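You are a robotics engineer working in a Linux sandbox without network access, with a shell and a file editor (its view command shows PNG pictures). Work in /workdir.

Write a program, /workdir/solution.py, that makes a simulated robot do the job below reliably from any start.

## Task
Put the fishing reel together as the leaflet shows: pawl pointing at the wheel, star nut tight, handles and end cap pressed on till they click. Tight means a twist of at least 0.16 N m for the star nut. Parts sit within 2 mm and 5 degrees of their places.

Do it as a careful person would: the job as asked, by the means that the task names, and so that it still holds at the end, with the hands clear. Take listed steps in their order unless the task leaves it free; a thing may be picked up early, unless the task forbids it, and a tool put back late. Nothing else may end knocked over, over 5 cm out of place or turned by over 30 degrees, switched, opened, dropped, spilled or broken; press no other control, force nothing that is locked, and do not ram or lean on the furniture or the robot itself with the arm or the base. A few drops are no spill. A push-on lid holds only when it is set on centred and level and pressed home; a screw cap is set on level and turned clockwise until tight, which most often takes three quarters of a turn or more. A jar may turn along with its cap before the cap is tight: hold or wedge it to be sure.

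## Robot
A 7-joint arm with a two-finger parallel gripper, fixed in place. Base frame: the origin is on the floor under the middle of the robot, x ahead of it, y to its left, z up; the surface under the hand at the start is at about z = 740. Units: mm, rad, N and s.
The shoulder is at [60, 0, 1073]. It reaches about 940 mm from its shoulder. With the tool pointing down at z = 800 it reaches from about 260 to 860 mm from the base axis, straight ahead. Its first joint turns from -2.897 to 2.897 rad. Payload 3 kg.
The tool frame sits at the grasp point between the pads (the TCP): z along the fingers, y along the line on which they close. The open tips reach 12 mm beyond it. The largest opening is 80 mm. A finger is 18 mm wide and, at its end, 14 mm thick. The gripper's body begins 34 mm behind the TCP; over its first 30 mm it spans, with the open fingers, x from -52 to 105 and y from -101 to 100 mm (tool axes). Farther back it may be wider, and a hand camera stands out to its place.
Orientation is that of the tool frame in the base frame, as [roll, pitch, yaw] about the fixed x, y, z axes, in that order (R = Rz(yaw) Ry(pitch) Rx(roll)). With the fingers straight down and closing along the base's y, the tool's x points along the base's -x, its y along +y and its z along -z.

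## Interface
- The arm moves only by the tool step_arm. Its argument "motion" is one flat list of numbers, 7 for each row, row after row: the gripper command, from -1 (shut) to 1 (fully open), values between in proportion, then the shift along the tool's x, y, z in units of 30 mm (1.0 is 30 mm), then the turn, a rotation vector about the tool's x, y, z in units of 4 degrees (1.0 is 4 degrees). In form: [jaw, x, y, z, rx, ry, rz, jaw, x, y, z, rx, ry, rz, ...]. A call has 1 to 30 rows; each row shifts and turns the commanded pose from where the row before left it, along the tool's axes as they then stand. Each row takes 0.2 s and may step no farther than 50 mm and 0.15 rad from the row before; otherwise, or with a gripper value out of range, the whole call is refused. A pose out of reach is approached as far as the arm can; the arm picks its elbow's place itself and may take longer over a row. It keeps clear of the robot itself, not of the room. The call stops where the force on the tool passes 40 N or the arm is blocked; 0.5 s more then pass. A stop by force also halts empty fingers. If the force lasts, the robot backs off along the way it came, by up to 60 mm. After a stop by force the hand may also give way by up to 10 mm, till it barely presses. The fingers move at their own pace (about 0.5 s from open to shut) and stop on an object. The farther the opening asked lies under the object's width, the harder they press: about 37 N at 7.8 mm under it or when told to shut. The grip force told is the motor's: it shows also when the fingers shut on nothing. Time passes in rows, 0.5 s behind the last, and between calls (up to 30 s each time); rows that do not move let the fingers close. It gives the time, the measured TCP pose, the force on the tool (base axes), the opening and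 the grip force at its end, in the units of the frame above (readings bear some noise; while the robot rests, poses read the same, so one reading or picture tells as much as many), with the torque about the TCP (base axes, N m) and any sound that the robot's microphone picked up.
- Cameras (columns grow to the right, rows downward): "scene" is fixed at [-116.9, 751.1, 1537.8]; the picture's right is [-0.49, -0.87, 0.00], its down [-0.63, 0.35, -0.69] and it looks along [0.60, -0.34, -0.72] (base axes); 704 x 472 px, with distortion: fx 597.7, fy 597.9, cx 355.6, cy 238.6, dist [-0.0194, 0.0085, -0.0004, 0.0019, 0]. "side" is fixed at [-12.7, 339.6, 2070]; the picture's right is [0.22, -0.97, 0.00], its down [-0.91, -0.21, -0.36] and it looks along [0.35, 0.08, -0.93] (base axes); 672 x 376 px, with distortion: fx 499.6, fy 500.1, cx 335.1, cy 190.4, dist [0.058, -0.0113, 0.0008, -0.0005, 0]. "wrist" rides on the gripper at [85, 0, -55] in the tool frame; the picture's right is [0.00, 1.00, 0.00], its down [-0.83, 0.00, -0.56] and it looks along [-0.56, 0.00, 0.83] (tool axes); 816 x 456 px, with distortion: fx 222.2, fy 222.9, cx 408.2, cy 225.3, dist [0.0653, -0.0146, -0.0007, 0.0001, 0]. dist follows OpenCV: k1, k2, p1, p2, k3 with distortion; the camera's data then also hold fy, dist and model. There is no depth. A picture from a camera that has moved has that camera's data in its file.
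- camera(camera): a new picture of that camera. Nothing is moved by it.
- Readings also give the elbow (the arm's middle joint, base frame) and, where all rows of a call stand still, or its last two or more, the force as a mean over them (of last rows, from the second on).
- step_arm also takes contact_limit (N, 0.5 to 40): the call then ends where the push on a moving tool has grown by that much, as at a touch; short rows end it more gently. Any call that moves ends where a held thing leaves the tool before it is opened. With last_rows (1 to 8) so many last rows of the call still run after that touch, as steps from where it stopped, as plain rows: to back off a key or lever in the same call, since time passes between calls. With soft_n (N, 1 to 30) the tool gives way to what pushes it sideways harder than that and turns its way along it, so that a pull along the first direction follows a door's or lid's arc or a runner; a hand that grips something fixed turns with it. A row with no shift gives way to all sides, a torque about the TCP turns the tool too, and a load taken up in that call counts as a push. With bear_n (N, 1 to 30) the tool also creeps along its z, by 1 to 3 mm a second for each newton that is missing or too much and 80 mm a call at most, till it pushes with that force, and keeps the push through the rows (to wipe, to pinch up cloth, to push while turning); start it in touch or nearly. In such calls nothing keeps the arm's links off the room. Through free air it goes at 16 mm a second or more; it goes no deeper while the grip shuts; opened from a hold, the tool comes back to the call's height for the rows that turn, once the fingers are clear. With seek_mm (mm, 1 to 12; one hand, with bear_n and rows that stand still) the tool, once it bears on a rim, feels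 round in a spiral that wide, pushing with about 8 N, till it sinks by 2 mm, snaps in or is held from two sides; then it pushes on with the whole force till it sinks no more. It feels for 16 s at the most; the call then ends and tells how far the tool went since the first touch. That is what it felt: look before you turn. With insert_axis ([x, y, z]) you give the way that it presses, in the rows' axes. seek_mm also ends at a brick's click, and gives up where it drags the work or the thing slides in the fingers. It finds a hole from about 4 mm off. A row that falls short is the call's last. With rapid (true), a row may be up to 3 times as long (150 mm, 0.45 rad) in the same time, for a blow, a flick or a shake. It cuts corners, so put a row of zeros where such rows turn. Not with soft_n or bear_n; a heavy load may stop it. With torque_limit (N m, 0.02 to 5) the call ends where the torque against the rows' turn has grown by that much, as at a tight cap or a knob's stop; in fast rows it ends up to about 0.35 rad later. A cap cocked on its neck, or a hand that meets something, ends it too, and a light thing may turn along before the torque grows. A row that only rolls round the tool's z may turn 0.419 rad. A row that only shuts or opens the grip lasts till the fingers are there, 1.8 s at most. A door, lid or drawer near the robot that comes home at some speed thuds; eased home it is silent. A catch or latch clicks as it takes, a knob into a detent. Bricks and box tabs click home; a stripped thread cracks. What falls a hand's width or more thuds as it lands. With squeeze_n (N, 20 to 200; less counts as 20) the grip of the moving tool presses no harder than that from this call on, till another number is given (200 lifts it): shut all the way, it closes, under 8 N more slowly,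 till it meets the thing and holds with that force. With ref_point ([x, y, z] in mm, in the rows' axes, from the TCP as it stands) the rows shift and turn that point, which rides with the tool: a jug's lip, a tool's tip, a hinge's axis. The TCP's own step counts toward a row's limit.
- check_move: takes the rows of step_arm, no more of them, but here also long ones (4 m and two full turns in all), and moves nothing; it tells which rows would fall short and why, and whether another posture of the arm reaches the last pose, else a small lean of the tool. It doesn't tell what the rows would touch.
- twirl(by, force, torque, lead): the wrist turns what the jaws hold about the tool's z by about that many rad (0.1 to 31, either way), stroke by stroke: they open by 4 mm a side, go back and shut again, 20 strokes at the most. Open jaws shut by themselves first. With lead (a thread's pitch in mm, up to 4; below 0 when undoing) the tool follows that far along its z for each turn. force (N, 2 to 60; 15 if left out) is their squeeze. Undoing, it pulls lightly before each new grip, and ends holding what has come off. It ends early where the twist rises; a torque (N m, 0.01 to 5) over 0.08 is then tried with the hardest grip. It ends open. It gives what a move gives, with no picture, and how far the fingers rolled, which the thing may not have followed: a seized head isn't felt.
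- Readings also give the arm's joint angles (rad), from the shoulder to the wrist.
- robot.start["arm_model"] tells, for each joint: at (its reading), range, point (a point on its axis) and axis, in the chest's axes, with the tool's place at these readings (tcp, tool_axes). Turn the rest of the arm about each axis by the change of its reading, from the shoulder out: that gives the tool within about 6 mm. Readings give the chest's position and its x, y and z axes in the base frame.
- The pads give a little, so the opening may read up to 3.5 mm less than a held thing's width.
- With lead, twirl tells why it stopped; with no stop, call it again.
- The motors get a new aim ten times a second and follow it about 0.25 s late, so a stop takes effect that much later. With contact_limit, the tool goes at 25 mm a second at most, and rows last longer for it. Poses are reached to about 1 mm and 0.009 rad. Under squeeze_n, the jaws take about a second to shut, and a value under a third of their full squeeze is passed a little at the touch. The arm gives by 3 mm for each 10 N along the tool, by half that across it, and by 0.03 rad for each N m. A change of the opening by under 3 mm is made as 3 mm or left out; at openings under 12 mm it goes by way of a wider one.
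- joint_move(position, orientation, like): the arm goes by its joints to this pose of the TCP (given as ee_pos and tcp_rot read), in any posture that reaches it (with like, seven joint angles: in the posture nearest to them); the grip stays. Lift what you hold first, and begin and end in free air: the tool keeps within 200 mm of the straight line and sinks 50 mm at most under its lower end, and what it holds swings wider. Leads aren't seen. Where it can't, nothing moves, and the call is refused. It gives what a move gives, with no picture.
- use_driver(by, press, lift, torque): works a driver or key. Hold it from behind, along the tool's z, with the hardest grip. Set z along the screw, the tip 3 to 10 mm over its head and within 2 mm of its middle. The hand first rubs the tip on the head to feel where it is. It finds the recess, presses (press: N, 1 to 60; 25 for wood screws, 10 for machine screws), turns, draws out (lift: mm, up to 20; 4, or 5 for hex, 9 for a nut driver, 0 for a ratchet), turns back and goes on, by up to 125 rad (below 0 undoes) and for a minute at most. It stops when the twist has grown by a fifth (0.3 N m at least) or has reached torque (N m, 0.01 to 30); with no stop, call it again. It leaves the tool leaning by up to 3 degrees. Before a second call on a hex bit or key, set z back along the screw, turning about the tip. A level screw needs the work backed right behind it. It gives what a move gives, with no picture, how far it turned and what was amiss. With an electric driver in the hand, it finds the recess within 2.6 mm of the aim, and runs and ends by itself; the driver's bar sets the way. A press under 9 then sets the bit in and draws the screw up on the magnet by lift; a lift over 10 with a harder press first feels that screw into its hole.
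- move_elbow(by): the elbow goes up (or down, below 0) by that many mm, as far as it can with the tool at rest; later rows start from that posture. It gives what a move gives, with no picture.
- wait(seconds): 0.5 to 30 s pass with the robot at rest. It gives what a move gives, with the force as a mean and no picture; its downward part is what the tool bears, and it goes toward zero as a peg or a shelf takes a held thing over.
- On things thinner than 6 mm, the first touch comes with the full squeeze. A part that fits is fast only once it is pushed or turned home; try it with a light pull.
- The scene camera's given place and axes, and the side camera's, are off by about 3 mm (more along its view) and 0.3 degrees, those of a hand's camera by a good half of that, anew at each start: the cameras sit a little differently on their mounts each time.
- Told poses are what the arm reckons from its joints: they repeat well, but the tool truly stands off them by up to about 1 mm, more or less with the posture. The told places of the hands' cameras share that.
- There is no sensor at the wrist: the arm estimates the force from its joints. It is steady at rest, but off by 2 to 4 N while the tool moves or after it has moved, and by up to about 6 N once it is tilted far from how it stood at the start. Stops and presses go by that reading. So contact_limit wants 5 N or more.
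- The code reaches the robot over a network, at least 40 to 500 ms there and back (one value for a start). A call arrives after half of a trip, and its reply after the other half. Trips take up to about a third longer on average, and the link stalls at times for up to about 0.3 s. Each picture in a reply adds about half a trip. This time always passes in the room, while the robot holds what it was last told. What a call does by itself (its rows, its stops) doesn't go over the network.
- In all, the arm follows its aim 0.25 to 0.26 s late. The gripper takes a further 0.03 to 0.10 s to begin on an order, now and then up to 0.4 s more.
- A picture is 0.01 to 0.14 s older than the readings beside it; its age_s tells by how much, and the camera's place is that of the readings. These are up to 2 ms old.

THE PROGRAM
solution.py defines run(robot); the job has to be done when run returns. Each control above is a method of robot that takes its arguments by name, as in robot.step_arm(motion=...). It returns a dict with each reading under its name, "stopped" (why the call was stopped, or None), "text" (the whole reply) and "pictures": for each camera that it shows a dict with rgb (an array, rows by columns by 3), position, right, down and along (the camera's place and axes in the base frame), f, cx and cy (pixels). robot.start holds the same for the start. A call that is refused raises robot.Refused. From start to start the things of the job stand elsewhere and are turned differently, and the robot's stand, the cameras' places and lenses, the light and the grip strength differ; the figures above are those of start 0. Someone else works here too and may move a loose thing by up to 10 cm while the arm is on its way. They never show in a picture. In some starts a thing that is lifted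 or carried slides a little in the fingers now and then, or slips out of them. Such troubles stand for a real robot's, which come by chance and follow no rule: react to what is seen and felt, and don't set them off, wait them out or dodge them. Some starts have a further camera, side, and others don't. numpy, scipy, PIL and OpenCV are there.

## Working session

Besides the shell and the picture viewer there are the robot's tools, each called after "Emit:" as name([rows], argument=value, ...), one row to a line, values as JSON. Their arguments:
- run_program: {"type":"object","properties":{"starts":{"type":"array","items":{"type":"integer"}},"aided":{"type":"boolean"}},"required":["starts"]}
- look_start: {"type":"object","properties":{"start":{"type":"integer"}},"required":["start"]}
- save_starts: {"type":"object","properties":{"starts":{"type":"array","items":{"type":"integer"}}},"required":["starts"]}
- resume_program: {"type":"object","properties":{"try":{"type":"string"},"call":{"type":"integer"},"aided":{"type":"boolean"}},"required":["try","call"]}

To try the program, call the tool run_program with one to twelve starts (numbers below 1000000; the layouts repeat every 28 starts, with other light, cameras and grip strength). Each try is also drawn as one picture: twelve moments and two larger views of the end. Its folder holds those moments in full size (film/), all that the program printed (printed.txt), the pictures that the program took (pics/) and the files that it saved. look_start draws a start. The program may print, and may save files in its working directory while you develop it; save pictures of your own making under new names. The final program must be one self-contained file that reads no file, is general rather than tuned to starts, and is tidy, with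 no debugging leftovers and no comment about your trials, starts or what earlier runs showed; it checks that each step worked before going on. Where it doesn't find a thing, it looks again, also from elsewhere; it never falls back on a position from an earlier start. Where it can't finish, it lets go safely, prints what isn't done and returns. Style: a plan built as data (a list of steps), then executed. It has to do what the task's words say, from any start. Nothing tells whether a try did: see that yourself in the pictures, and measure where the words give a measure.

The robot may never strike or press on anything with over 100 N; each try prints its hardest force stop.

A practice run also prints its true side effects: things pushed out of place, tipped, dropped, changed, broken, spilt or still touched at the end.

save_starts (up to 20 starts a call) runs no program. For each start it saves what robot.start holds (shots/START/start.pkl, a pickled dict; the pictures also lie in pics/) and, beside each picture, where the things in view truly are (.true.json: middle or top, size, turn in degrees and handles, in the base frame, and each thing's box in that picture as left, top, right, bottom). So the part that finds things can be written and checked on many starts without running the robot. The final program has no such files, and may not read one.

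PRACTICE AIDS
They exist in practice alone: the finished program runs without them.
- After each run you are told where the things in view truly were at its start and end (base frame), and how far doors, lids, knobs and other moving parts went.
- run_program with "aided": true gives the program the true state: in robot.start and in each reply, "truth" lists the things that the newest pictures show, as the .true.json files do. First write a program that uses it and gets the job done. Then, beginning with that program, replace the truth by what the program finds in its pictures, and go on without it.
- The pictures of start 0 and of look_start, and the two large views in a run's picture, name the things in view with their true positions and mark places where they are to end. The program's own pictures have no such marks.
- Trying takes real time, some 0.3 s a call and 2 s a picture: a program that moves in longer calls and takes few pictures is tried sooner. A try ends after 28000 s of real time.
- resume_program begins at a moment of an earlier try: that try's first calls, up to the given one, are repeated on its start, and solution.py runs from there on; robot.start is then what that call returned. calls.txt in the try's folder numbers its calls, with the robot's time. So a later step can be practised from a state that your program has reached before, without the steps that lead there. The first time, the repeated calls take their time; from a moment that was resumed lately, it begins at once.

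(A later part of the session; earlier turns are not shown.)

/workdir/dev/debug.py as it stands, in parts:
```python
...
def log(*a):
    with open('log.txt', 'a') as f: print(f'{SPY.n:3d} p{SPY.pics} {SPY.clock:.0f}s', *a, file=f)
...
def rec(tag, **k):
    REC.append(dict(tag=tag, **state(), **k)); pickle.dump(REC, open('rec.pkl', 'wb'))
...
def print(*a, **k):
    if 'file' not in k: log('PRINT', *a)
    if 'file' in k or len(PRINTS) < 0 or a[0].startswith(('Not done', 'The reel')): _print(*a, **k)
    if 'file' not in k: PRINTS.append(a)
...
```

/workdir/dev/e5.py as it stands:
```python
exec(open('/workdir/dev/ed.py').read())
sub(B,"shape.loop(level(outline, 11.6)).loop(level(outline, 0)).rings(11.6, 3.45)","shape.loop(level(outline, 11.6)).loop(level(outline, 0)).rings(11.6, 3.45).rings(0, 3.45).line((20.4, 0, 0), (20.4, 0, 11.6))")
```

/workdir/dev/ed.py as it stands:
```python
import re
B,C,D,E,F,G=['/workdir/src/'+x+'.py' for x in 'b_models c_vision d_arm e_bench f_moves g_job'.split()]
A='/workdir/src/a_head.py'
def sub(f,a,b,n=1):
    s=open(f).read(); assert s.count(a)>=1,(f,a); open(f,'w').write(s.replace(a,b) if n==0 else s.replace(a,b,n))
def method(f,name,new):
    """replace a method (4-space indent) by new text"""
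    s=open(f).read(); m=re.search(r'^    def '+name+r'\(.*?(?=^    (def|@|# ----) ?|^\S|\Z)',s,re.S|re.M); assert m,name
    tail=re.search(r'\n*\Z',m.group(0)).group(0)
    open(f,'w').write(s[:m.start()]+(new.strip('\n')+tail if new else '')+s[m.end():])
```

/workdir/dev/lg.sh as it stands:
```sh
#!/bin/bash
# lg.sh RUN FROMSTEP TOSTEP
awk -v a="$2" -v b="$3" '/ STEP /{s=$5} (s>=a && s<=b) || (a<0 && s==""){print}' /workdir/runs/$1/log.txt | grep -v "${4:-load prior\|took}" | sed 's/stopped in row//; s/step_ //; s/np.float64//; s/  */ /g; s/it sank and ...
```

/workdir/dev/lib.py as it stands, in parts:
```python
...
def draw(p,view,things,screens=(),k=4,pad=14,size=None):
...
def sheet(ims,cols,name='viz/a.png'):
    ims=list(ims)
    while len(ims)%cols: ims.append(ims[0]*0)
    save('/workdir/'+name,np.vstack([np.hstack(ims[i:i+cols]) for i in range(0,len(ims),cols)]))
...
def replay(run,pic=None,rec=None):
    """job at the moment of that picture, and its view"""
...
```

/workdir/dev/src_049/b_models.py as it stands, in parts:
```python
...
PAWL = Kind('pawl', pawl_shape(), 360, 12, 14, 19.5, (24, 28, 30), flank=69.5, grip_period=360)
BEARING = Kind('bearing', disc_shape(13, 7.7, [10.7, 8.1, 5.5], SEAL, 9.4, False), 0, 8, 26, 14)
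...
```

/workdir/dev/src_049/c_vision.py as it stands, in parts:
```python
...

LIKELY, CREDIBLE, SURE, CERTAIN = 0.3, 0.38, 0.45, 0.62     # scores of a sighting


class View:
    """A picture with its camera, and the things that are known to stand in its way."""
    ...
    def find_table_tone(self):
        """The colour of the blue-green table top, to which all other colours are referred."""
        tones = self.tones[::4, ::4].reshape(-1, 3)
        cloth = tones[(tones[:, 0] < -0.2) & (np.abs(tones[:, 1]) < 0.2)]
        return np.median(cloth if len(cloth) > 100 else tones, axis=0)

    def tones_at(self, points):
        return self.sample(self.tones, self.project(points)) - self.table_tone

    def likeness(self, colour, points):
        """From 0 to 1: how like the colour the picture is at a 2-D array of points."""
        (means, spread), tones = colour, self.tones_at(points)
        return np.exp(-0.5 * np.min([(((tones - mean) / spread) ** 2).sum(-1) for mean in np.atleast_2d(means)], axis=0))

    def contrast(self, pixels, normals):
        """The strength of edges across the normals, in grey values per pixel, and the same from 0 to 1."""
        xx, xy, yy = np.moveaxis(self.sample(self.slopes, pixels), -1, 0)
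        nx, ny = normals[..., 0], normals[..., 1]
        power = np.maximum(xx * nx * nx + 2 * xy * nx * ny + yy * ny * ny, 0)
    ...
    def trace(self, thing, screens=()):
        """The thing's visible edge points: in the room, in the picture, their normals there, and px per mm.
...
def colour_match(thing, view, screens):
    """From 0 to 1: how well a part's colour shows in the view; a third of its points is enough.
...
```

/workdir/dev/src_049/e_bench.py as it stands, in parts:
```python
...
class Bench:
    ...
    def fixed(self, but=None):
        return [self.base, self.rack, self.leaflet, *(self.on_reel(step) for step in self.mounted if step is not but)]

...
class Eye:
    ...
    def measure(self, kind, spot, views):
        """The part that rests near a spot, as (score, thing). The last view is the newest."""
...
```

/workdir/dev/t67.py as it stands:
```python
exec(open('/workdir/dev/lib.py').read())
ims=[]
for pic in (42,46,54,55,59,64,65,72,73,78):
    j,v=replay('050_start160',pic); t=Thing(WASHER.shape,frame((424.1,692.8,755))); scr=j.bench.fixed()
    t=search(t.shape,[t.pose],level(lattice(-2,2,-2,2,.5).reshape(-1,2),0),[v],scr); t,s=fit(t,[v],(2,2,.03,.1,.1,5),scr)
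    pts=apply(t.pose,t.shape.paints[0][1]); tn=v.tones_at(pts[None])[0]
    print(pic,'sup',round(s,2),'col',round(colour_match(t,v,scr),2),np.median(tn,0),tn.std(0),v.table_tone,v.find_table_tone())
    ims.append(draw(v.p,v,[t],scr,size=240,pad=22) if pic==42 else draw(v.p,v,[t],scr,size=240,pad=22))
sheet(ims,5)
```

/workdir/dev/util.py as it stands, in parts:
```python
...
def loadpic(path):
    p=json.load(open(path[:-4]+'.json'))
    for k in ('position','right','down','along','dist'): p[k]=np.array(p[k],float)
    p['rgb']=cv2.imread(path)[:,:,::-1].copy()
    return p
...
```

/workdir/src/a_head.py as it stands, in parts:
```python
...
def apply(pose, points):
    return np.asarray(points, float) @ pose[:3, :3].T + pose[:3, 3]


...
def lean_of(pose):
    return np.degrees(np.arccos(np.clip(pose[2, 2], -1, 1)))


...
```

```bash
cd /workdir && export OMP_NUM_THREADS=1; cat > /tmp/e.py <<'E'
exec(open('/workdir/dev/ed.py').read())
method(C,'likeness','''
    def likeness(self, colour, points):
        """From 0 to 1: how like the colour the picture is at a 2-D array of points. Where the red is at its brightest,
        it may fall somewhat short."""
        (means, spread), tones = colour, self.tones_at(points)
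        reddest = WHITE - tones[..., 2] - self.table_tone[2] - self.table_tone[0]
        shown = [mean - np.multiply.outer(np.clip(mean[0] - reddest, 0, 0.3), [1, 0, 0]) for mean in np.atleast_2d(means)]
        return np.exp(-0.5 * np.min([(((tones - mean) / spread) ** 2).sum(-1) for mean in shown], axis=0))
''')
sub(C,"# scores of a sighting\n","# scores of a sighting\nWHITE = np.log(255 + 8)\n")
E
python /tmp/e.py; python dev/t67.py | cut -c1-40; cat > dev/t69.py <<'E'
exec(open('/workdir/dev/lib.py').read())
rows={}
for d in sorted(glob.glob('/workdir/runs/0[345]*_*')):
    s=int(d.split('start')[-1])
    try: R=[r for r in pickle.load(open(d+'/rec.pkl','rb')) if r['tag']=='look' and r['step'] is None]
    except Exception: continue
    if R and s not in rows:
        f=sorted(glob.glob(d+'/pics/*_wrist.png'),key=lambda f:int(f.split('/')[-1].split('_')[0]))[R[min(2,len(R)-1)]['pic']]; p=loadpic(f); im=p['rgb']; v=View(p)
        g=cv2.cvtColor(im,cv2.COLOR_RGB2GRAY).astype(np.float32); noise=np.median(np.abs(g-cv2.GaussianBlur(g,(0,0),1.2)))
        rows[s]=(*R[-1]['tone'],*v.find_table_tone(),(im[...,0]>250).mean(),noise)
S=np.array(list(rows)); X=np.array(list(rows.values())); print(len(S))
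for i,n in enumerate('rg bg g rg2 bg2 g2 clip noise'.split()):
    o=np.argsort(X[:,i]); print(n,np.percentile(X[:,i],[0,5,50,95,100]),S[o[:4]],S[o[-4:]])
E
python dev/t69.py
```

```text
42 sup 0.64 col 1.0 [ 0.47 -0.58  0.52] 
46 sup 0.64 col 1.0 [ 0.41 -0.53  0.57] 
54 sup 0.54 col 1.0 [ 0.5  -0.65  0.49] 
55 sup 0.55 col 1.0 [ 0.41 -0.59  0.57] 
59 sup 0.62 col 1.0 [ 0.45 -0.58  0.53] 
64 sup 0.55 col 1.0 [ 0.52 -0.59  0.46] 
65 sup 0.59 col 1.0 [ 0.43 -0.57  0.56] 
72 sup 0.71 col 1.0 [ 0.59 -0.64  0.39] 
73 sup 0.64 col 1.0 [ 0.41 -0.53  0.58] 
78 sup 0.64 col 1.0 [ 0.44 -0.59  0.54] 
96
rg [-0.52 -0.48 -0.41 -0.36 -0.26] [ 82 151  88 150] [140  77 121 146]
bg [-0.09 -0.03  0.02  0.08  0.1 ] [146 156 139  56] [ 69  87 142  60]
g [4.43 4.61 4.78 4.99 5.13] [ 69 158  79 139] [ 92 156  82 144]
rg2 [-0.53 -0.49 -0.41 -0.36 -0.27] [ 82 151  88  90] [154  77 121 146]
bg2 [-0.09 -0.03  0.02  0.08  0.1 ] [146 156 139 130] [160  87 142  60]
g2 [4.42 4.6  4.8  4.99 5.11] [158  69  80 164] [165 142 106 144]
clip [0.   0.   0.01 0.08 0.12] [56 64 69 72] [122 144 133  98]
noise [0.46 0.53 0.85 1.42 1.53] [153 127  58 143] [ 83 105 135  86]
```

```bash
cd /workdir && W=130 dev/lg.sh 050_start157 4 4 "load prior\|plan \(viewing\|grasp\)\|took\| base " | head -36; echo; W=130 dev/lg.sh 050_start166 1 1 "load prior\|plan viewing\|took\| base " | head -42
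```

```text
138 p24 263s STEP 4 bearing on the spindle
141 p25 272s measure bearing 1 0.94 [690.7 189.6 759. ] lean 0 ERR [ 0.7 -0.4 0. ] tilt 0
151 p25 286s plan mounting [651.1 18.9 849.4 10. 0.1] 
152 p25 291s release [16.6 72.1 22.3]
153 p25 292s [667.7 91.3 916.7] F [-0.5 -0.1 0.5] w 35.7 ['heard: thud'] 
155 p26 295s DROPPED bearing [667.5 90.9 902.3] [([650.0, 20.0, 794.0], 0), ([634.0, 129.0, 744.0], 0)]
155 p26 295s PRINT bearing on the spindle: the bearing slipped out of the fingers
158 p27 298s inspect 0.25 None None
161 p28 304s measure bearing 1 0.59 [657. 81.3 835.9] lean 88 ERR [ 7. 61.3 41.9] tilt 0 dyaw -16
164 p29 310s measure bearing 2 0.44 [649.6 81.4 835.9] lean 88 ERR [-0.4 61.4 41.9] tilt 0 dyaw -10
166 p29 310s plan tipping (array([649.6, 81.4, 855. , -15.3, 0. ]), array([656.2, 307.4, 779.8, 90.1, 0. ])) 
172 p29 326s PRINT bearing on the spindle: the fingers did not close on the bearing
175 p30 331s measure bearing 1 0.13 [663.1 72.1 826.7] lean 0 ERR [13.1 52.1 32.7] tilt 0
184 p33 348s sight {'bearing': [[633.0, 126.0, 739.0], [703.0, -6.0, 823.0]]}
187 p34 354s measure bearing 1 0.25 [634.8 128.9 744. ] lean 0 ERR [ 0.8 -0.1 0. ] tilt 0
190 p35 361s measure bearing 1 0.29 [696.7 6.2 835.9] lean 87 ERR [ 46.7 -13.8 41.9] tilt 0 dyaw -88
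193 p36 366s measure bearing 2 0.25 [692.4 -8. 835.9] lean 87 ERR [ 42.4 -28. 41.9] tilt 0 dyaw -88
202 p39 381s sight {'bearing': [[634.0, 126.0, 740.0], [651.0, -45.0, 840.0]]}
205 p40 388s measure bearing 1 0.27 [634.8 128.9 744. ] lean 0 ERR [ 0.8 -0.1 0. ] tilt 0
208 p41 394s measure bearing 2 0.56 [634.1 127.6 744. ] lean 0 ERR [ 0.1 -1.4 0. ] tilt 0
211 p42 402s measure bearing 3 0.36 [633.7 129.8 744. ] lean 0 ERR [-0.3 0.8 0. ] tilt 0
214 p43 407s measure bearing 1 0.37 [654.8 -33.7 835.9] lean 87 ERR [ 4.8 -53.7 41.9] tilt 0 dyaw -154
217 p44 413s measure bearing 2 0.22 [666.5 -32.9 834.9] lean 47 ERR [ 16.5 -52.9 40.9] tilt 0
223 p46 427s sight {'bearing': [[632.0, 129.0, 740.0], [628.0, -139.0, 742.0]]}
226 p47 434s measure bearing 1 0.37 [634.4 128.9 744. ] lean 0 ERR [ 0.4 -0.1 0. ] tilt 0
229 p48 439s measure bearing 2 0.62 [634.2 127.3 744. ] lean 0 ERR [ 0.2 -1.7 0. ] tilt 0
232 p49 446s measure bearing 3 0.36 [633.4 130.1 744. ] lean 0 ERR [-0.6 1.1 0. ] tilt 0
235 p50 454s measure bearing 1 0.2 [ 627.4 -135.4 753.2] lean 87 ERR [ -22.6 -155.4 -40.8] tilt 0 dyaw -125
244 p53 473s sight {'bearing': [[632.0, 125.0, 740.0], [747.0, 63.0, 786.0]]}
247 p54 480s measure bearing 1 0.34 [635. 129. 744.] lean 0 ERR [1. 0. 0.] tilt 0
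250 p55 486s measure bearing 2 0.64 [634.1 127.5 744. ] lean 0 ERR [ 0.1 -1.5 0. ] tilt 0
253 p56 494s measure bearing 3 0.4 [633.8 129.6 744. ] lean 0 ERR [-0.2 0.6 0. ] tilt 0
256 p57 499s measure bearing 4 0.37 [633.5 130.1 744. ] lean 0 ERR [-0.5 1.1 0. ] tilt 0
259 p58 507s measure bearing 1 0.03 [740.1 50.7 799.2] lean 87 ERR [90.1 30.7 5.2] tilt 0 dyaw 85
268 p61 522s sight {'bearing': [[633.0, 127.0, 739.0], [682.0, -41.0, 823.0]]}
271 p62 529s measure bearing 1 0.33 [635.6 129.1 744. ] lean 0 ERR [1.6 0.1 0. ] tilt 0

 40 p11 63s STEP 1 pawl on the pawl pin
 41 p11 63s plan grasp [239.5 515.3 760.4 44.8 28. ] (True,)
 43 p12 67s measure pawl 1 0.82 [244. 519.4 746. ] lean 0 ERR [-1. -0.6 0. ] tilt 0 dyaw -0.3 yaw -2
 44 p12 67s plan grasp [239.2 515. 759.5 42.7 28. ] (True,)
 51 p12 76s plan mounting [616. 444.5 794.4 134.7 27.6] 
 53 p12 85s [600.8 446.2 927.3] F [ 0.9 -0.8 1.3] w 0.0 5: the held thing left the tool ['heard: thud'] 
 53 p12 85s release [-14.7 1.3 122.9]
 54 p12 86s PRINT pawl on the pawl pin: the pawl slipped out of the fingers
 57 p13 89s inspect 0.25 None None
 57 p13 89s plan grasp None (True,)
 57 p13 89s plan grasp None (False,)
 60 p14 92s measure pawl 1 0.87 [596.8 450.4 781. ] lean 0 ERR [-0.2 -0.6 -1. ] tilt 180 dyaw 0.8 yaw -10
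 60 p14 92s plan grasp None (True,)
 60 p14 92s plan grasp None (False,)
 60 p14 92s plan pinch None 
 61 p14 92s plan dragging (array([591.4, 447. , 801.6, -70. , -35. ]), array([-42.4, -42.4, 0. ])) 
 67 p14 112s [591.5 447.2 803.5] F [ 1.1 -3. 1.7] w 0.0 8: TOUCH 
 70 p14 117s plan grasp [549.1 404.2 794.5 35.8 28. ] (True,)
 72 p15 122s measure pawl 1 0.28 [558. 408.1 773.1] lean 88 ERR [ 3. 2.1 -7.9] tilt 151 dyaw 81
 72 p15 122s measure pawl 1 0.31 [555.9 407.1 773.1] lean 88 ERR [ 0.9 1.1 -7.9] tilt 151 dyaw 82
 75 p16 129s measure pawl 2 0.39 [553.9 407.5 774. ] lean 0 ERR [-1.1 1.5 -7. ] tilt 151 dyaw 11.8 yaw -18
 75 p16 129s measure pawl 2 0.39 [553.9 407.3 774. ] lean 0 ERR [-1.1 1.3 -7. ] tilt 151 dyaw 13.3 yaw -18
 76 p16 129s plan grasp [548.9 403.1 787.5 40.3 26. ] (True,)
 78 p17 139s measure pawl 3 0.33 [555.8 407.7 773.1] lean 88 ERR [ 0.8 1.7 -7.9] tilt 151 dyaw 88
 78 p17 139s measure pawl 3 0.31 [556.2 407.9 773.1] lean 88 ERR [ 1.2 1.9 -7.9] tilt 151 dyaw 88
 87 p20 158s sight {'pawl': [[553.0, 406.0, 768.0], [498.0, 631.0, 755.0]]}
 88 p20 158s plan grasp [552.9 405.6 792.3 28.3 28. ] (True,)
 90 p21 163s measure pawl 1 0.38 [546.9 405.7 774. ] lean 0 ERR [-8.1 -0.3 -7. ] tilt 151 dyaw 132.9 yaw -18
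 90 p21 163s measure pawl 1 0.36 [546.9 405.7 774. ] lean 0 ERR [-8.1 -0.3 -7. ] tilt 151 dyaw 133.0 yaw -18
 93 p22 170s measure pawl 2 0.36 [556.1 406.5 773.1] lean 87 ERR [ 1.1 0.5 -7.9] tilt 151 dyaw 79
 93 p22 170s measure pawl 2 0.29 [556.3 407.5 773.1] lean 87 ERR [ 1.3 1.5 -7.9] tilt 151 dyaw 84
 93 p22 170s plan grasp None (True,)
 94 p22 170s plan grasp [498.3 630.5 776.4 111. 0. ] (False,)
 96 p23 180s measure pawl 1 0.28 [491.5 614.2 768. ] lean 88 ERR [-63.5 208.2 -13. ] tilt 151 dyaw -71
 96 p23 180s measure pawl 1 0.28 [491.5 614.2 768. ] lean 88 ERR [-63.5 208.2 -13. ] tilt 151 dyaw -71
 99 p24 187s measure pawl 2 0.23 [493.2 620.2 768. ] lean 87 ERR [-61.8 214.2 -13. ] tilt 151 dyaw -174
 99 p24 187s measure pawl 2 0.22 [493.3 620. 768. ] lean 87 ERR [-61.7 214. -13. ] tilt 151 dyaw -174
 99 p24 187s measure pawl 2 0.19 [503.1 614.8 768. ] lean 87 ERR [-51.9 208.8 -13. ] tilt 151 dyaw 63
108 p27 209s sight {'pawl': [[550.0, 405.0, 774.0], [501.0, 617.0, 755.0]]}
109 p27 209s plan grasp [550. 404.8 793.3 28.8 28. ] (True,)
111 p28 215s measure pawl 1 0.38 [556.8 405.9 773.1] lean 88 ERR [ 1.8 -0.1 -7.9] tilt 151 dyaw 72
111 p28 215s measure pawl 1 0.43 [556.6 405.9 773.1] lean 88 ERR [ 1.6 -0.1 -7.9] tilt 151 dyaw 73
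```

```bash
cd /workdir && export OMP_NUM_THREADS=1; cat > dev/t70.py <<'E'
exec(open('/workdir/dev/lib.py').read())
ims=[]
for run,pic,k,spot in (('050_start157',28,BEARING,(657,81,836)),('050_start157',29,BEARING,(650,81,836)),('045_start134',38,BEARING,(634,33,836)),('045_start134',73,BEARING,(654,32,836)),('050_start157',34,BEARING,(634,129,744)),('050_start157',41,BEARING,(634,129,744)),('050_start157',42,BEARING,(634,129,744)),('045_start134',55,BEARING,(737,159,753)),('045_start134',56,BEARING,(737,159,753)),('050_start166',15,PAWL,(555,406,781))):
    j,v=replay(run,pic); j.bench.fallen.add(k); scr=j.bench.fixed(); s,t=j.eye.measure(k,np.array(spot,float),[v])
    if t is None: continue
    px=v.trace(t,scr)[1]; sv=np.linalg.svd(px-px.mean(0))[1]; pts=apply(t.pose,t.shape.paints[0][1])
    print(run,pic,round(s,2),'col',round(colour_match(t,v,scr),2),np.median(v.tones_at(pts[None])[0],0),'thin',round(sv[1]/sv[0],2),len(px),round(lean_of(t.pose)))
    ims.append(draw(v.p,v,[t],scr,size=240,pad=22))
sheet(ims,5)
E
python dev/t70.py
```

```text
050_start157 28 0.64 col 1.0 [ 0.58 -0.07 -0.05] thin 0.11 26 87
050_start157 29 0.56 col 1.0 [ 0.58 -0.08 -0.08] thin 0.09 34 88
045_start134 38 0.5 col 1.0 [ 0.58 -0.13  0.24] thin 0.07 37 88
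045_start134 73 0.71 col 1.0 [ 0.65 -0.13  0.03] thin 0.07 36 88
050_start157 34 0.25 col 0.48 [ 1.3  -0.32 -1.06] thin 0.96 193 0
050_start157 41 0.85 col 1.0 [ 1.03 -0.16 -0.74] thin 0.95 194 0
050_start157 42 0.41 col 0.7 [ 1.22 -0.32 -0.94] thin 0.69 189 0
045_start134 55 0.29 col 0.48 [ 0.39 -0.04 -0.17] thin 0.02 34 87
045_start134 56 0.25 col 0.37 [ 0.37 -0.06 -0.46] thin 0.0 28 87
050_start166 15 0.27 col 1.0 [ 1.56 -0.19 -0.63] thin 0.94 80 87
```

View /workdir/viz/a.png

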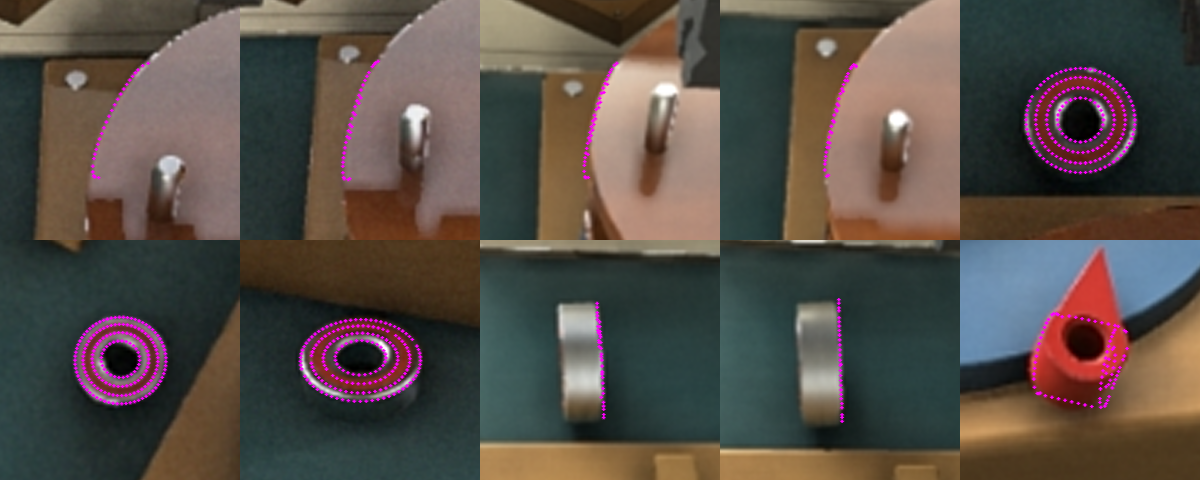

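```bash
cd /workdir && wc -l src/*.py && cat src/a_head.py src/b_models.py
```

```text
  202 src/a_head.py
  226 src/b_models.py
  235 src/c_vision.py
  174 src/d_arm.py
  282 src/e_bench.py
  224 src/f_moves.py
  538 src/g_job.py
 1881 total
"""Puts the fishing reel together as its leaflet shows.

Every thing has a small solid model. The models serve to find and measure the things in the
pictures of the hand's camera, and to keep the hand clear of them. Lengths are in mm, angles in
degrees. A thing's pose is a 4 x 4 matrix; a pose of the tool is [x, y, z, yaw, tilt].
"""
import contextlib
import functools
import itertools
from dataclasses import dataclass

import cv2
import numpy as np
from scipy.ndimage import maximum_filter
from scipy.spatial import ConvexHull
from scipy.spatial.transform import Rotation

UP = np.array([0.0, 0.0, 1.0])


class Setback(Exception):
    """An attempt went wrong; the step can be tried again."""


class Slip(Setback):
    def __init__(self, kind, place):
        super().__init__(f'the {kind.name} slipped out of the fingers')
        self.kind, self.place = kind, place


# ---------------------------------------------------------------- geometry

def frame(place=(0, 0, 0), yaw=0.0, pitch=0.0):
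    pose = np.eye(4)
    pose[:3, :3] = Rotation.from_euler('ZY', [yaw, pitch], degrees=True).as_matrix()
    pose[:3, 3] = place
    return pose


def tool_frame(pose):
    """Fingers down and the camera on the -x side at yaw 0; a tilt above 0 lowers the camera."""
    return frame(pose[:3], pose[3], -pose[4]) @ np.diag([-1.0, 1.0, -1.0, 1.0])


def apply(pose, points):
    return np.asarray(points, float) @ pose[:3, :3].T + pose[:3, 3]


def heading(vector):
    return np.degrees(np.arctan2(vector[1], vector[0]))


def towards_yaw(yaw):
    return np.array([np.cos(np.radians(yaw)), np.sin(np.radians(yaw)), 0.0])


def lean_of(pose):
    return np.degrees(np.arccos(np.clip(pose[2, 2], -1, 1)))


def wrap(angle, period=360.0):
    return (angle + period / 2) % period - period / 2


def unit(vectors):
    return vectors / (np.linalg.norm(vectors, axis=-1, keepdims=True) + 1e-9)


def circle(radius, count=20, at=(0, 0)):
    turn = np.arange(count) * 2 * np.pi / count
    return np.c_[np.cos(turn), np.sin(turn)] * radius + at


def rectangle(x0, x1, y0, y1):
    return np.array([[x0, y0], [x1, y0], [x1, y1], [x0, y1]], float)


def level(outline, z):
    return np.c_[outline, np.full(len(outline), float(z))]


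def lattice(x0, x1, y0, y1, step):
    xs, ys = (np.linspace(a, b, int(round((b - a) / step)) + 1) for a, b in ((x0, x1), (y0, y1)))
    return np.stack(np.meshgrid(xs, ys, indexing='ij'), -1)


class Shape:
    """Convex solids, the edges that show in a picture, and points of known colour.
    mouth: the radius of a blind hole in its foot, which shows dark."""

    def __init__(self, spacing=1.2, mouth=0.0):
        self.spacing, self.mouth = spacing, mouth
        self.solids, self.drums, self.paints = [], [], []
        self.points, self.tangents, self.skin = np.zeros((3, 0, 3))

    def line(self, start, end):
        start, end = np.asarray(start, float), np.asarray(end, float)
        count = max(1, int(round(np.linalg.norm(end - start) / self.spacing)))
        points = start + np.outer((np.arange(count) + 0.5) / count, end - start)
        self.points = np.r_[self.points, points]
        self.tangents = np.r_[self.tangents, np.tile(unit(end - start), (count, 1))]
        return self

    def loop(self, corners):
        for start, end in zip(corners, np.roll(corners, -1, 0)):
            self.line(start, end)
        return self

    def rings(self, z, *radii, at=(0, 0)):
        for radius in radii:
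            spokes = level(circle(1, max(10, int(2 * np.pi * radius / self.spacing))), 0)
            self.points = np.r_[self.points, spokes * radius + [*at, z]]
            self.tangents = np.r_[self.tangents, np.cross(UP, spokes)]
        return self

    def solid(self, corners):
        corners = np.asarray(corners, float)
        planes = np.unique(ConvexHull(corners).equations.round(4), axis=0)
        middle = corners.mean(0)
        self.solids.append((planes, middle, np.linalg.norm(corners - middle, axis=1).max()))
        low, high = corners.min(0), corners.max(0)
        grid = np.stack(np.meshgrid(*(np.linspace(a, b, 2 * int((b - a) / 20) + 3) for a, b in zip(low, high))), -1)
        grid = grid.reshape(-1, 3)
        depth = (grid @ planes[:, :3].T + planes[:, 3]).max(1)
        self.skin = np.r_[self.skin, corners, grid[(depth < 0.1) & (depth > -7)]]
        return self

    def block(self, outline, bottom, top):
        return self.solid(np.r_[level(outline, bottom), level(outline, top)])

    def drum(self, radius, bottom, top, at=(0, 0), top_radius=None, outlined=True):
        count, top_radius = 32 if radius > 40 else 16, top_radius or radius
        if outlined:
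            self.drums.append((np.array([*at, bottom], float), radius, (top_radius - radius) / (top - bottom), top - bottom))
        return self.solid(np.r_[level(circle(radius, count, at), bottom), level(circle(top_radius, count, at), top)])

    def paint(self, colour, inside, outside=()):
        """The colour shows at the points inside, and not at those outside."""
        self.paints.append((colour, np.asarray(inside, float), np.asarray(outside, float).reshape(-1, 2)))
        return self

    def edges(self, pose, eye):
        """Edge points and their directions in the room, with the outlines of the drums seen from eye."""
        points, tangents = [self.points], [self.tangents]
        local_eye = apply(np.linalg.inv(pose), eye)
        for foot, radius, flare, height in self.drums:
            towards = (local_eye - foot) * [1, 1, 0]
            cosine = (radius + flare * (local_eye - foot)[2]) / (np.linalg.norm(towards) + 1e-9)
            if abs(cosine) < 0.9:
                heights = np.arange(self.spacing / 2, height, self.spacing)
                for side in (-1, 1):
                    spoke = cosine * unit(towards) + side * np.sqrt(1 - cosine ** 2) * np.cross(UP, unit(towards))
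                    points.append(foot + radius * spoke + np.outer(heights, UP + flare * spoke))
                    tangents.append(np.tile(unit(UP + flare * spoke), (len(heights), 1)))
        return apply(pose, np.concatenate(points)), np.concatenate(tangents) @ pose[:3, :3].T

    def entry(self, pose, eye, points, shrink=0.4):
        """How far along each ray from eye (0) to a point (1) the shape begins; infinite where it is missed."""
        inverse = np.linalg.inv(pose)
        rays = (points - eye) @ inverse[:3, :3].T
        eye = apply(inverse, eye) + 0 * rays
        directions = unit(rays)
        first = np.full(len(rays), np.inf)
        for planes, middle, radius in self.solids:
            near = np.linalg.norm(np.cross(middle - eye, directions), axis=1) < radius
            rate = rays[near] @ planes[:, :3].T
            rate[np.abs(rate) < 1e-9] = 1e-9
            meet = -(eye[near] @ planes[:, :3].T + planes[:, 3] + shrink) / rate
            enter = np.where(rate < 0, meet, -np.inf).max(1, initial=0.0)
            leave = np.where(rate > 0, meet, np.inf).min(1, initial=np.inf)
            first[near] = np.minimum(first[near], np.where(enter < leave, enter, np.inf))
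        return first

    def gap(self, pose, points, most=40.0):
        """The distance from the shape to the nearest of the points, a little short at its corners."""
        local = apply(np.linalg.inv(pose), points)
        for planes, middle, radius in self.solids:
            near = local[((local - middle) ** 2).sum(1) < (radius + max(most, 0)) ** 2]
            if len(near):
                most = min(most, (near @ planes[:, :3].T + planes[:, 3]).max(1).min())
        return most


@dataclass(eq=False)
class Thing:
    shape: Shape
    pose: np.ndarray

    @property
    def place(self):
        return self.pose[:3, 3]

    @property
    def yaw(self):
        return heading(self.pose[:3, 0])

    @property
    def heights(self):
        """Of its lowest and its highest point."""
        heights = apply(self.pose, self.shape.skin)[:, 2]
        return heights.min(), heights.max()


# ---------------------------------------------------------------- models

# Colours as (mean, spread) of [log red/green, log blue/green, log green], less the table's.
# Some have several means: matt, gleaming and shaded, or from afar and from close by.
BRASS = [(0.64, -0.86, 0.15), (0.42, -0.58, 0.85), (0.76, -1.15, -0.40)], (0.15, 0.26, 0.60)
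BLACK = [(0.35, 0.00, -0.45), (0.42, -0.02, -0.95)], (0.12, 0.10, 0.40)
RED = [(1.30, -0.12, -0.30), (1.50, -0.22, -1.10)], (0.30, 0.14, 0.50)
STEEL = (0.40, -0.04, 0.35), (0.11, 0.13, 0.60)
CREAM = (0.42, -0.11, 0.63), (0.11, 0.13, 0.42)
LEATHER = [(0.68, -0.60, 0.35), (0.77, -0.70, 0.27)], (0.10, 0.14, 0.40)
SEAL = [(0.85, -0.06, 0.05), (1.20, -0.20, -0.28)], (0.25, 0.12, 0.50)
VARNISH = [(0.88, -0.42, -0.26), (0.85, -0.47, -0.70)], (0.20, 0.20, 0.40)
WOOD = (0.66, -0.44, 0.00), (0.12, 0.14, 0.55)
BLUE = (0.14, 0.18, -0.12), (0.14, 0.07, 0.50)
TABLE = (0.00, 0.00, 0.00), (0.16, 0.10, 0.60)
PAPER = (0.42, -0.16, 0.20), (0.12, 0.14, 0.60)

TABLE_TOP = 740.0
RIDGES, RACK_TOP, RIDGE_TOP = (-50, 0, 50), 7.5, 15.0
SPINDLE_TOP = np.array([0.0, 0.0, 140.0])
PAWL_PIN = np.array([0.0, -41.7, 45.5])
HANDLE_PINS = {'right pin': np.array([-54.2, 0.0, 46.5]), 'left pin': np.array([54.2, 0.0, 46.5])}
CAMERA = np.array([85.0, 0.0, -55.0])


def disc_shape(radius, height, rings, colour, paint_radius, wall_shows=True):
    shape = Shape().drum(radius, 0, height, outlined=wall_shows).rings(height, radius, *rings)
    if wall_shows:
        shape.rings(0, radius)
    return shape.paint(colour, level(circle(paint_radius), height), np.r_[circle(radius + 7), circle(1, 5)])


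def wheel_shape():
    shape = Shape().drum(18.5, 0, 9.8, outlined=False).rings(0.3, 19.1).rings(9.8, 18.5, 6)
    return shape.paint(BRASS, level(circle(12), 10), np.r_[circle(26), circle(1, 5)])


def pawl_shape():
    turn = np.radians(np.linspace(69.5, 290.5, 14))
    outline = np.r_[7.15 * np.c_[np.cos(turn), np.sin(turn)], [[20.4, 0]]]
    shape = Shape().drum(7.15, 0, 11.6).block(outline, 0, 11.6)
    shape.loop(level(outline, 11.6)).loop(level(outline, 0)).rings(11.6, 3.45).rings(0, 3.45).line((20.4, 0, 0), (20.4, 0, 11.6))
    face = [(6, 0), (7, 2), (7, -2), (9, 0), (11, 0), (13, 0), (2, 5), (2, -5)]
    core = [(0, 3), (0, -3), (2, 0), (4, 3), (4, -3), (6, 0)]
    return shape.paint(RED, np.r_[level(face, 11.6), level(core, 2)], circle(21, at=(5, 0)))


def nut_shape():
    shape, outline = Shape().drum(16.1, 0, 12.3, outlined=False).rings(12.3, 5.25), []
    lobe = [(15.4, -4.8), (22.4, -4), (23.9, -2), (23.9, 2), (22.4, 4), (15.4, 4.8), (13.9, 8)]
    for yaw in range(0, 360, 60):
        corners = apply(frame(yaw=yaw), level(lobe, 12.3))
        shape.block(corners[:6, :2], 0, 12.3)
        outline.extend(corners)
    face = np.r_[circle(10.5, 12), circle(19, 6)]
    return shape.loop(np.array(outline)).paint(STEEL, level(face, 12.3), np.r_[circle(31), circle(1, 5)])


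def pin_shape(shape, at):
    """Adds one of the spool's pins."""
    return shape.drum(2.8, 28.7, 46, at).rings(46, 2.1, at=at).rings(28.7, 2.8, at=at)


def spool_shape():
    shape = Shape(2.5).drum(70.3, 0, 28.7, outlined=False).drum(20.9, 28.7, 42.9, outlined=False)
    shape.rings(28.7, 70.3).rings(42.9, 20.9, 14.45)
    shape.spacing = 1.2
    for pin in HANDLE_PINS.values():
        pin_shape(shape, pin[:2])
    return shape.paint(VARNISH, level(np.r_[circle(40), circle(63)], 28.7), circle(90))


def knob_shape(shape, at, foot):
    """Adds a handle that stands upright."""
    for low, high, radius, top_radius in ((0, 19, 10.6, 10.6), (19, 27.3, 10.6, 11.9), (27.3, 31, 11.9, 8.2)):
        shape.drum(radius, foot + low, foot + high, at, top_radius)
    return shape.rings(foot, 10.4, 3.4, at=at).rings(foot + 27.3, 11.9, at=at).rings(foot + 31, 8.2, at=at)


def handle_shape():
    """The origin is at the mouth of the hole; z points to the head."""
    return knob_shape(Shape(), (0, 0), 0).paint(CREAM, [(0, y, z) for y in (-5, 0, 5) for z in (7, 13, 19, 25)], circle(27))


@functools.lru_cache(maxsize=None)
def marks_shape(covered):
    """What shows the spool's turn: its pins, with handles on the first so many of them."""
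    shape = Shape()
    for index, pin in enumerate(HANDLE_PINS.values()):
        knob_shape(shape, pin[:2], 30) if index < covered else pin_shape(shape, pin[:2])
    return shape


def cap_shape():
    shape = Shape(mouth=6.15).drum(8.8, 0, 13.8).drum(8.8, 13.8, 18, top_radius=5)
    shape.rings(0, 8.8, shape.mouth).rings(8, 8.8).rings(13.8, 8.8).rings(18, 5)
    return shape.paint(BRASS, level(np.r_[circle(4, 6), circle(1.5, 3)], 15), np.r_[circle(15), circle(20)])


def base_shape():
    """The origin is on the table under the spindle; x points to the foot at the back."""
    board = rectangle(-84.8, 100.1, -85.1, 85.1)
    shape = Shape(3).block(board, 0, 28).loop(level(board, 28)).drum(72, 28, 35, outlined=False).rings(35, 72)
    shape.rings(28, 72).block(rectangle(88, 93, -36, 36), 28, 46).block(rectangle(70, 90, -10, 10), 28, 35)
    shape.spacing = 1.2
    shape.drum(9, 35, 39.5, outlined=False).rings(39.5, 9).drum(4.75, 39.5, SPINDLE_TOP[2]).rings(SPINDLE_TOP[2], 4)
    shape.drum(2.5, 35, PAWL_PIN[2], PAWL_PIN[:2], outlined=False)
    for x in (-9.5, 9.5):
        guide = rectangle(x - 1.6, x + 1.6, -50.1, -33.2)
        shape.block(guide, 35, 38.4).loop(level(guide, 38.4))
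    wood = [(x, y) for x in (-76, -60, 60, 76, 92) for y in (-62, 62, -78, 78)] + [(-79, 0), (0, 79), (0, -79)]
    beside = [(x, y) for x in (-70, 0, 90) for y in (-110, 110)]
    return shape.paint(BLUE, level(circle(58), 35)).paint(WOOD, level(wood, 28), beside)


def rack_shape():
    board = rectangle(-30, 30, -80, 80)
    shape = Shape(3).block(board, 0, RACK_TOP).loop(level(board, RACK_TOP))
    for y in RIDGES:
        shape.block(rectangle(-25, 25, y - 3.5, y + 3.5), RACK_TOP, RIDGE_TOP)
    wood = [(x, y) for x in (-22, 0, 22) for y in (-73, -25, 25, 73)]
    beside = [(x, y) for x in (-42, 42) for y in (-60, -20, 20, 60)] + [(0, -90), (0, 90)]
    return shape.paint(WOOD, level(wood, RACK_TOP), beside)


def leaflet_shape():
    """The origin is the middle of the lower edge; the sheet leans back along x."""
    sheet = np.array([[0, -210, 3], [0, 210, 3], [112, 210, 265], [112, -210, 265]], float)
    shape = Shape(6).solid(np.r_[sheet, sheet + [8, 0, 0]]).block(rectangle(0, 190, -210, 210), 0, 4).loop(sheet)
    across = np.linspace(-200, 200, 21)
    before = [(-12, y) for y in across] + [(8, y) for y in (-245, -235, -225, 225, 235, 245)]
    return shape.paint(PAPER, [(x, y, 12) for x in (5, 12) for y in across], before)


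@functools.lru_cache(maxsize=None)
def hand_shape(opening):
    """The gripper, its camera and the wrist, in the tool's axes."""
    shape = Shape()
    for side in (-1, 1):
        tip = [(x, y, z) for x in (-9, 9) for y in (0, 14) for z in (-6, 12)]
        shank = [(x, y, z) for x in (-10.5, 10.5) for y, z in ((8, -6), (15, -5), (26, -21), (26, -34), (11, -34))]
        for corners in (tip, shank):
            shape.solid((np.array(corners, float) + [0, opening / 2, 0]) * [1, side, 1])
    shape.solid(np.r_[level(rectangle(-22, 22, -101, 101), -34), level(rectangle(-32, 32, -102, 102), -62),
                      level(rectangle(-32, 32, -102, 102), -100)])
    return shape


def body_shape():
    """What rides on the hand outside the camera's view."""
    shape = Shape().block(rectangle(-54, -28, -45, 45), -90, -38).drum(62, -265, -100, outlined=False)
    camera = [(x, y, z) for y in (-45, 45) for x, z in ((95, -49), (106, -60), (90, -95), (70, -64))]
    return shape.solid(camera).block(rectangle(30, 90, -30, 30), -125, -75)


def pad_shape(opening):
    """The edges of the two dark pads, on which the hand's camera is calibrated."""
    lines = np.array([[(8.8, 9.43, -4), (8.8, 9.43, 7.5)], [(-7, 8.42, -5.47), (7, 8.42, -5.47)],
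                      [(8.8, 1, 9.5), (8.8, 8, 9.5)], [(8.8, 1.5, -5.47), (8.8, 7.5, -5.47)],
                      [(8.8, 14.39, -3.5), (8.8, 14.39, 7.5)]]) + [0, opening / 2, 0]
    shape = Shape(0.9)
    for start, end in np.r_[lines, lines * [1, -1, 1]]:
        shape.line(start, end)
    return shape


@dataclass(eq=False)
class Kind:
    """A sort of thing. period: the turn after which it looks the same, 0 if it is round.
    width: between the pads. hold: how high over its foot the grasp point belongs.
    tilts: the least, the best and the greatest tilt of the tool against its axis.
    can_lie: whether it can be taken from its side. flank: the bearing of the side on which it would lie.
    grip_period: the turn from one way of gripping it to the next. leans: in which it may rest, on its side or its head."""
    name: str
    shape: Shape
    period: float = 0.0
    height: float = 0.0
    width: float = 0.0
    hold: float = 13.0
    tilts: tuple = (-25, 0, 28)
    can_lie: bool = False
    flank: float = 0.0
    grip_period: float = 15.0
    leans: tuple = (87.5,)

    def yaws(self, step):
        return np.arange(0, self.period or 1, step)

    def middle(self, thing):
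        return apply(thing.pose, UP * self.height / 2)

    def is_on_edge(self, thing):
        return lean_of(thing.pose) > 60 and not self.can_lie

    def stances(self, step, fallen=False):
        """The poses in which it rests on a level surface at the origin, in groups that look alike."""
        groups = [[frame(yaw=yaw) for yaw in self.yaws(step)]]
        for lean in self.leans if fallen else self.leans[:self.can_lie]:
            tipped = frame(pitch=lean) @ frame(-UP * self.height / 2, -self.flank)
            tipped[2, 3] -= apply(tipped, self.shape.skin)[:, 2].min()
            poses = [frame(yaw=yaw) @ tipped for yaw in np.arange(0, 360, step)]
            groups += [[tipped]] if lean == 180 else np.array_split(poses, 4 if fallen else 2)
        return groups

    def leanings(self):
        """The poses in which it is propped on an edge, with its rim on a level surface."""
        return [frame(UP * self.width / 2 * np.sin(np.radians(lean)), way, lean) @ frame(yaw=yaw)
                for lean in range(10, 41, 5) for way in range(0, 360, 15) for yaw in self.yaws(15)]


BODY = body_shape()
BASE = Kind('reel base', base_shape(), 360)
RACK = Kind('rack', rack_shape(), 180)
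LEAFLET = Kind('leaflet', leaflet_shape(), 360)
WHEEL = Kind('click wheel', wheel_shape(), 0, 10, 37)
PAWL = Kind('pawl', pawl_shape(), 360, 12, 14, 19.5, (24, 28, 30), flank=69.5, grip_period=360)
BEARING = Kind('bearing', disc_shape(13, 7.7, [10.7, 8.1, 5.5], SEAL, 9.4, False), 0, 8, 26, 14)
SPOOL = Kind('spool', spool_shape(), 180, 43, 42, 46, (-12, 0, 24))
WASHER = Kind('washer', disc_shape(14.9, 3.2, [5.55], LEATHER, 10.5, False), 0, 4, 30, 10)
COLLAR = Kind('collar', disc_shape(16.8, 8.7, [5.7], BLACK, 11.5), 0, 9, 34)
NUT = Kind('star nut', nut_shape(), 60, 13, 44, flank=30, grip_period=60)
HANDLE = Kind('handle', handle_shape(), 0, 31, 22, 22.5, (-10, 55, 62), can_lie=True, leans=(87.5, 180))
CAP = Kind('end cap', cap_shape(), 0, 18, 18, 14.5, (-25, 0, 62), can_lie=True, leans=(90, 134, 180))
PARTS = (SPOOL, WHEEL, PAWL, BEARING, WASHER, COLLAR, NUT, HANDLE, CAP)
```

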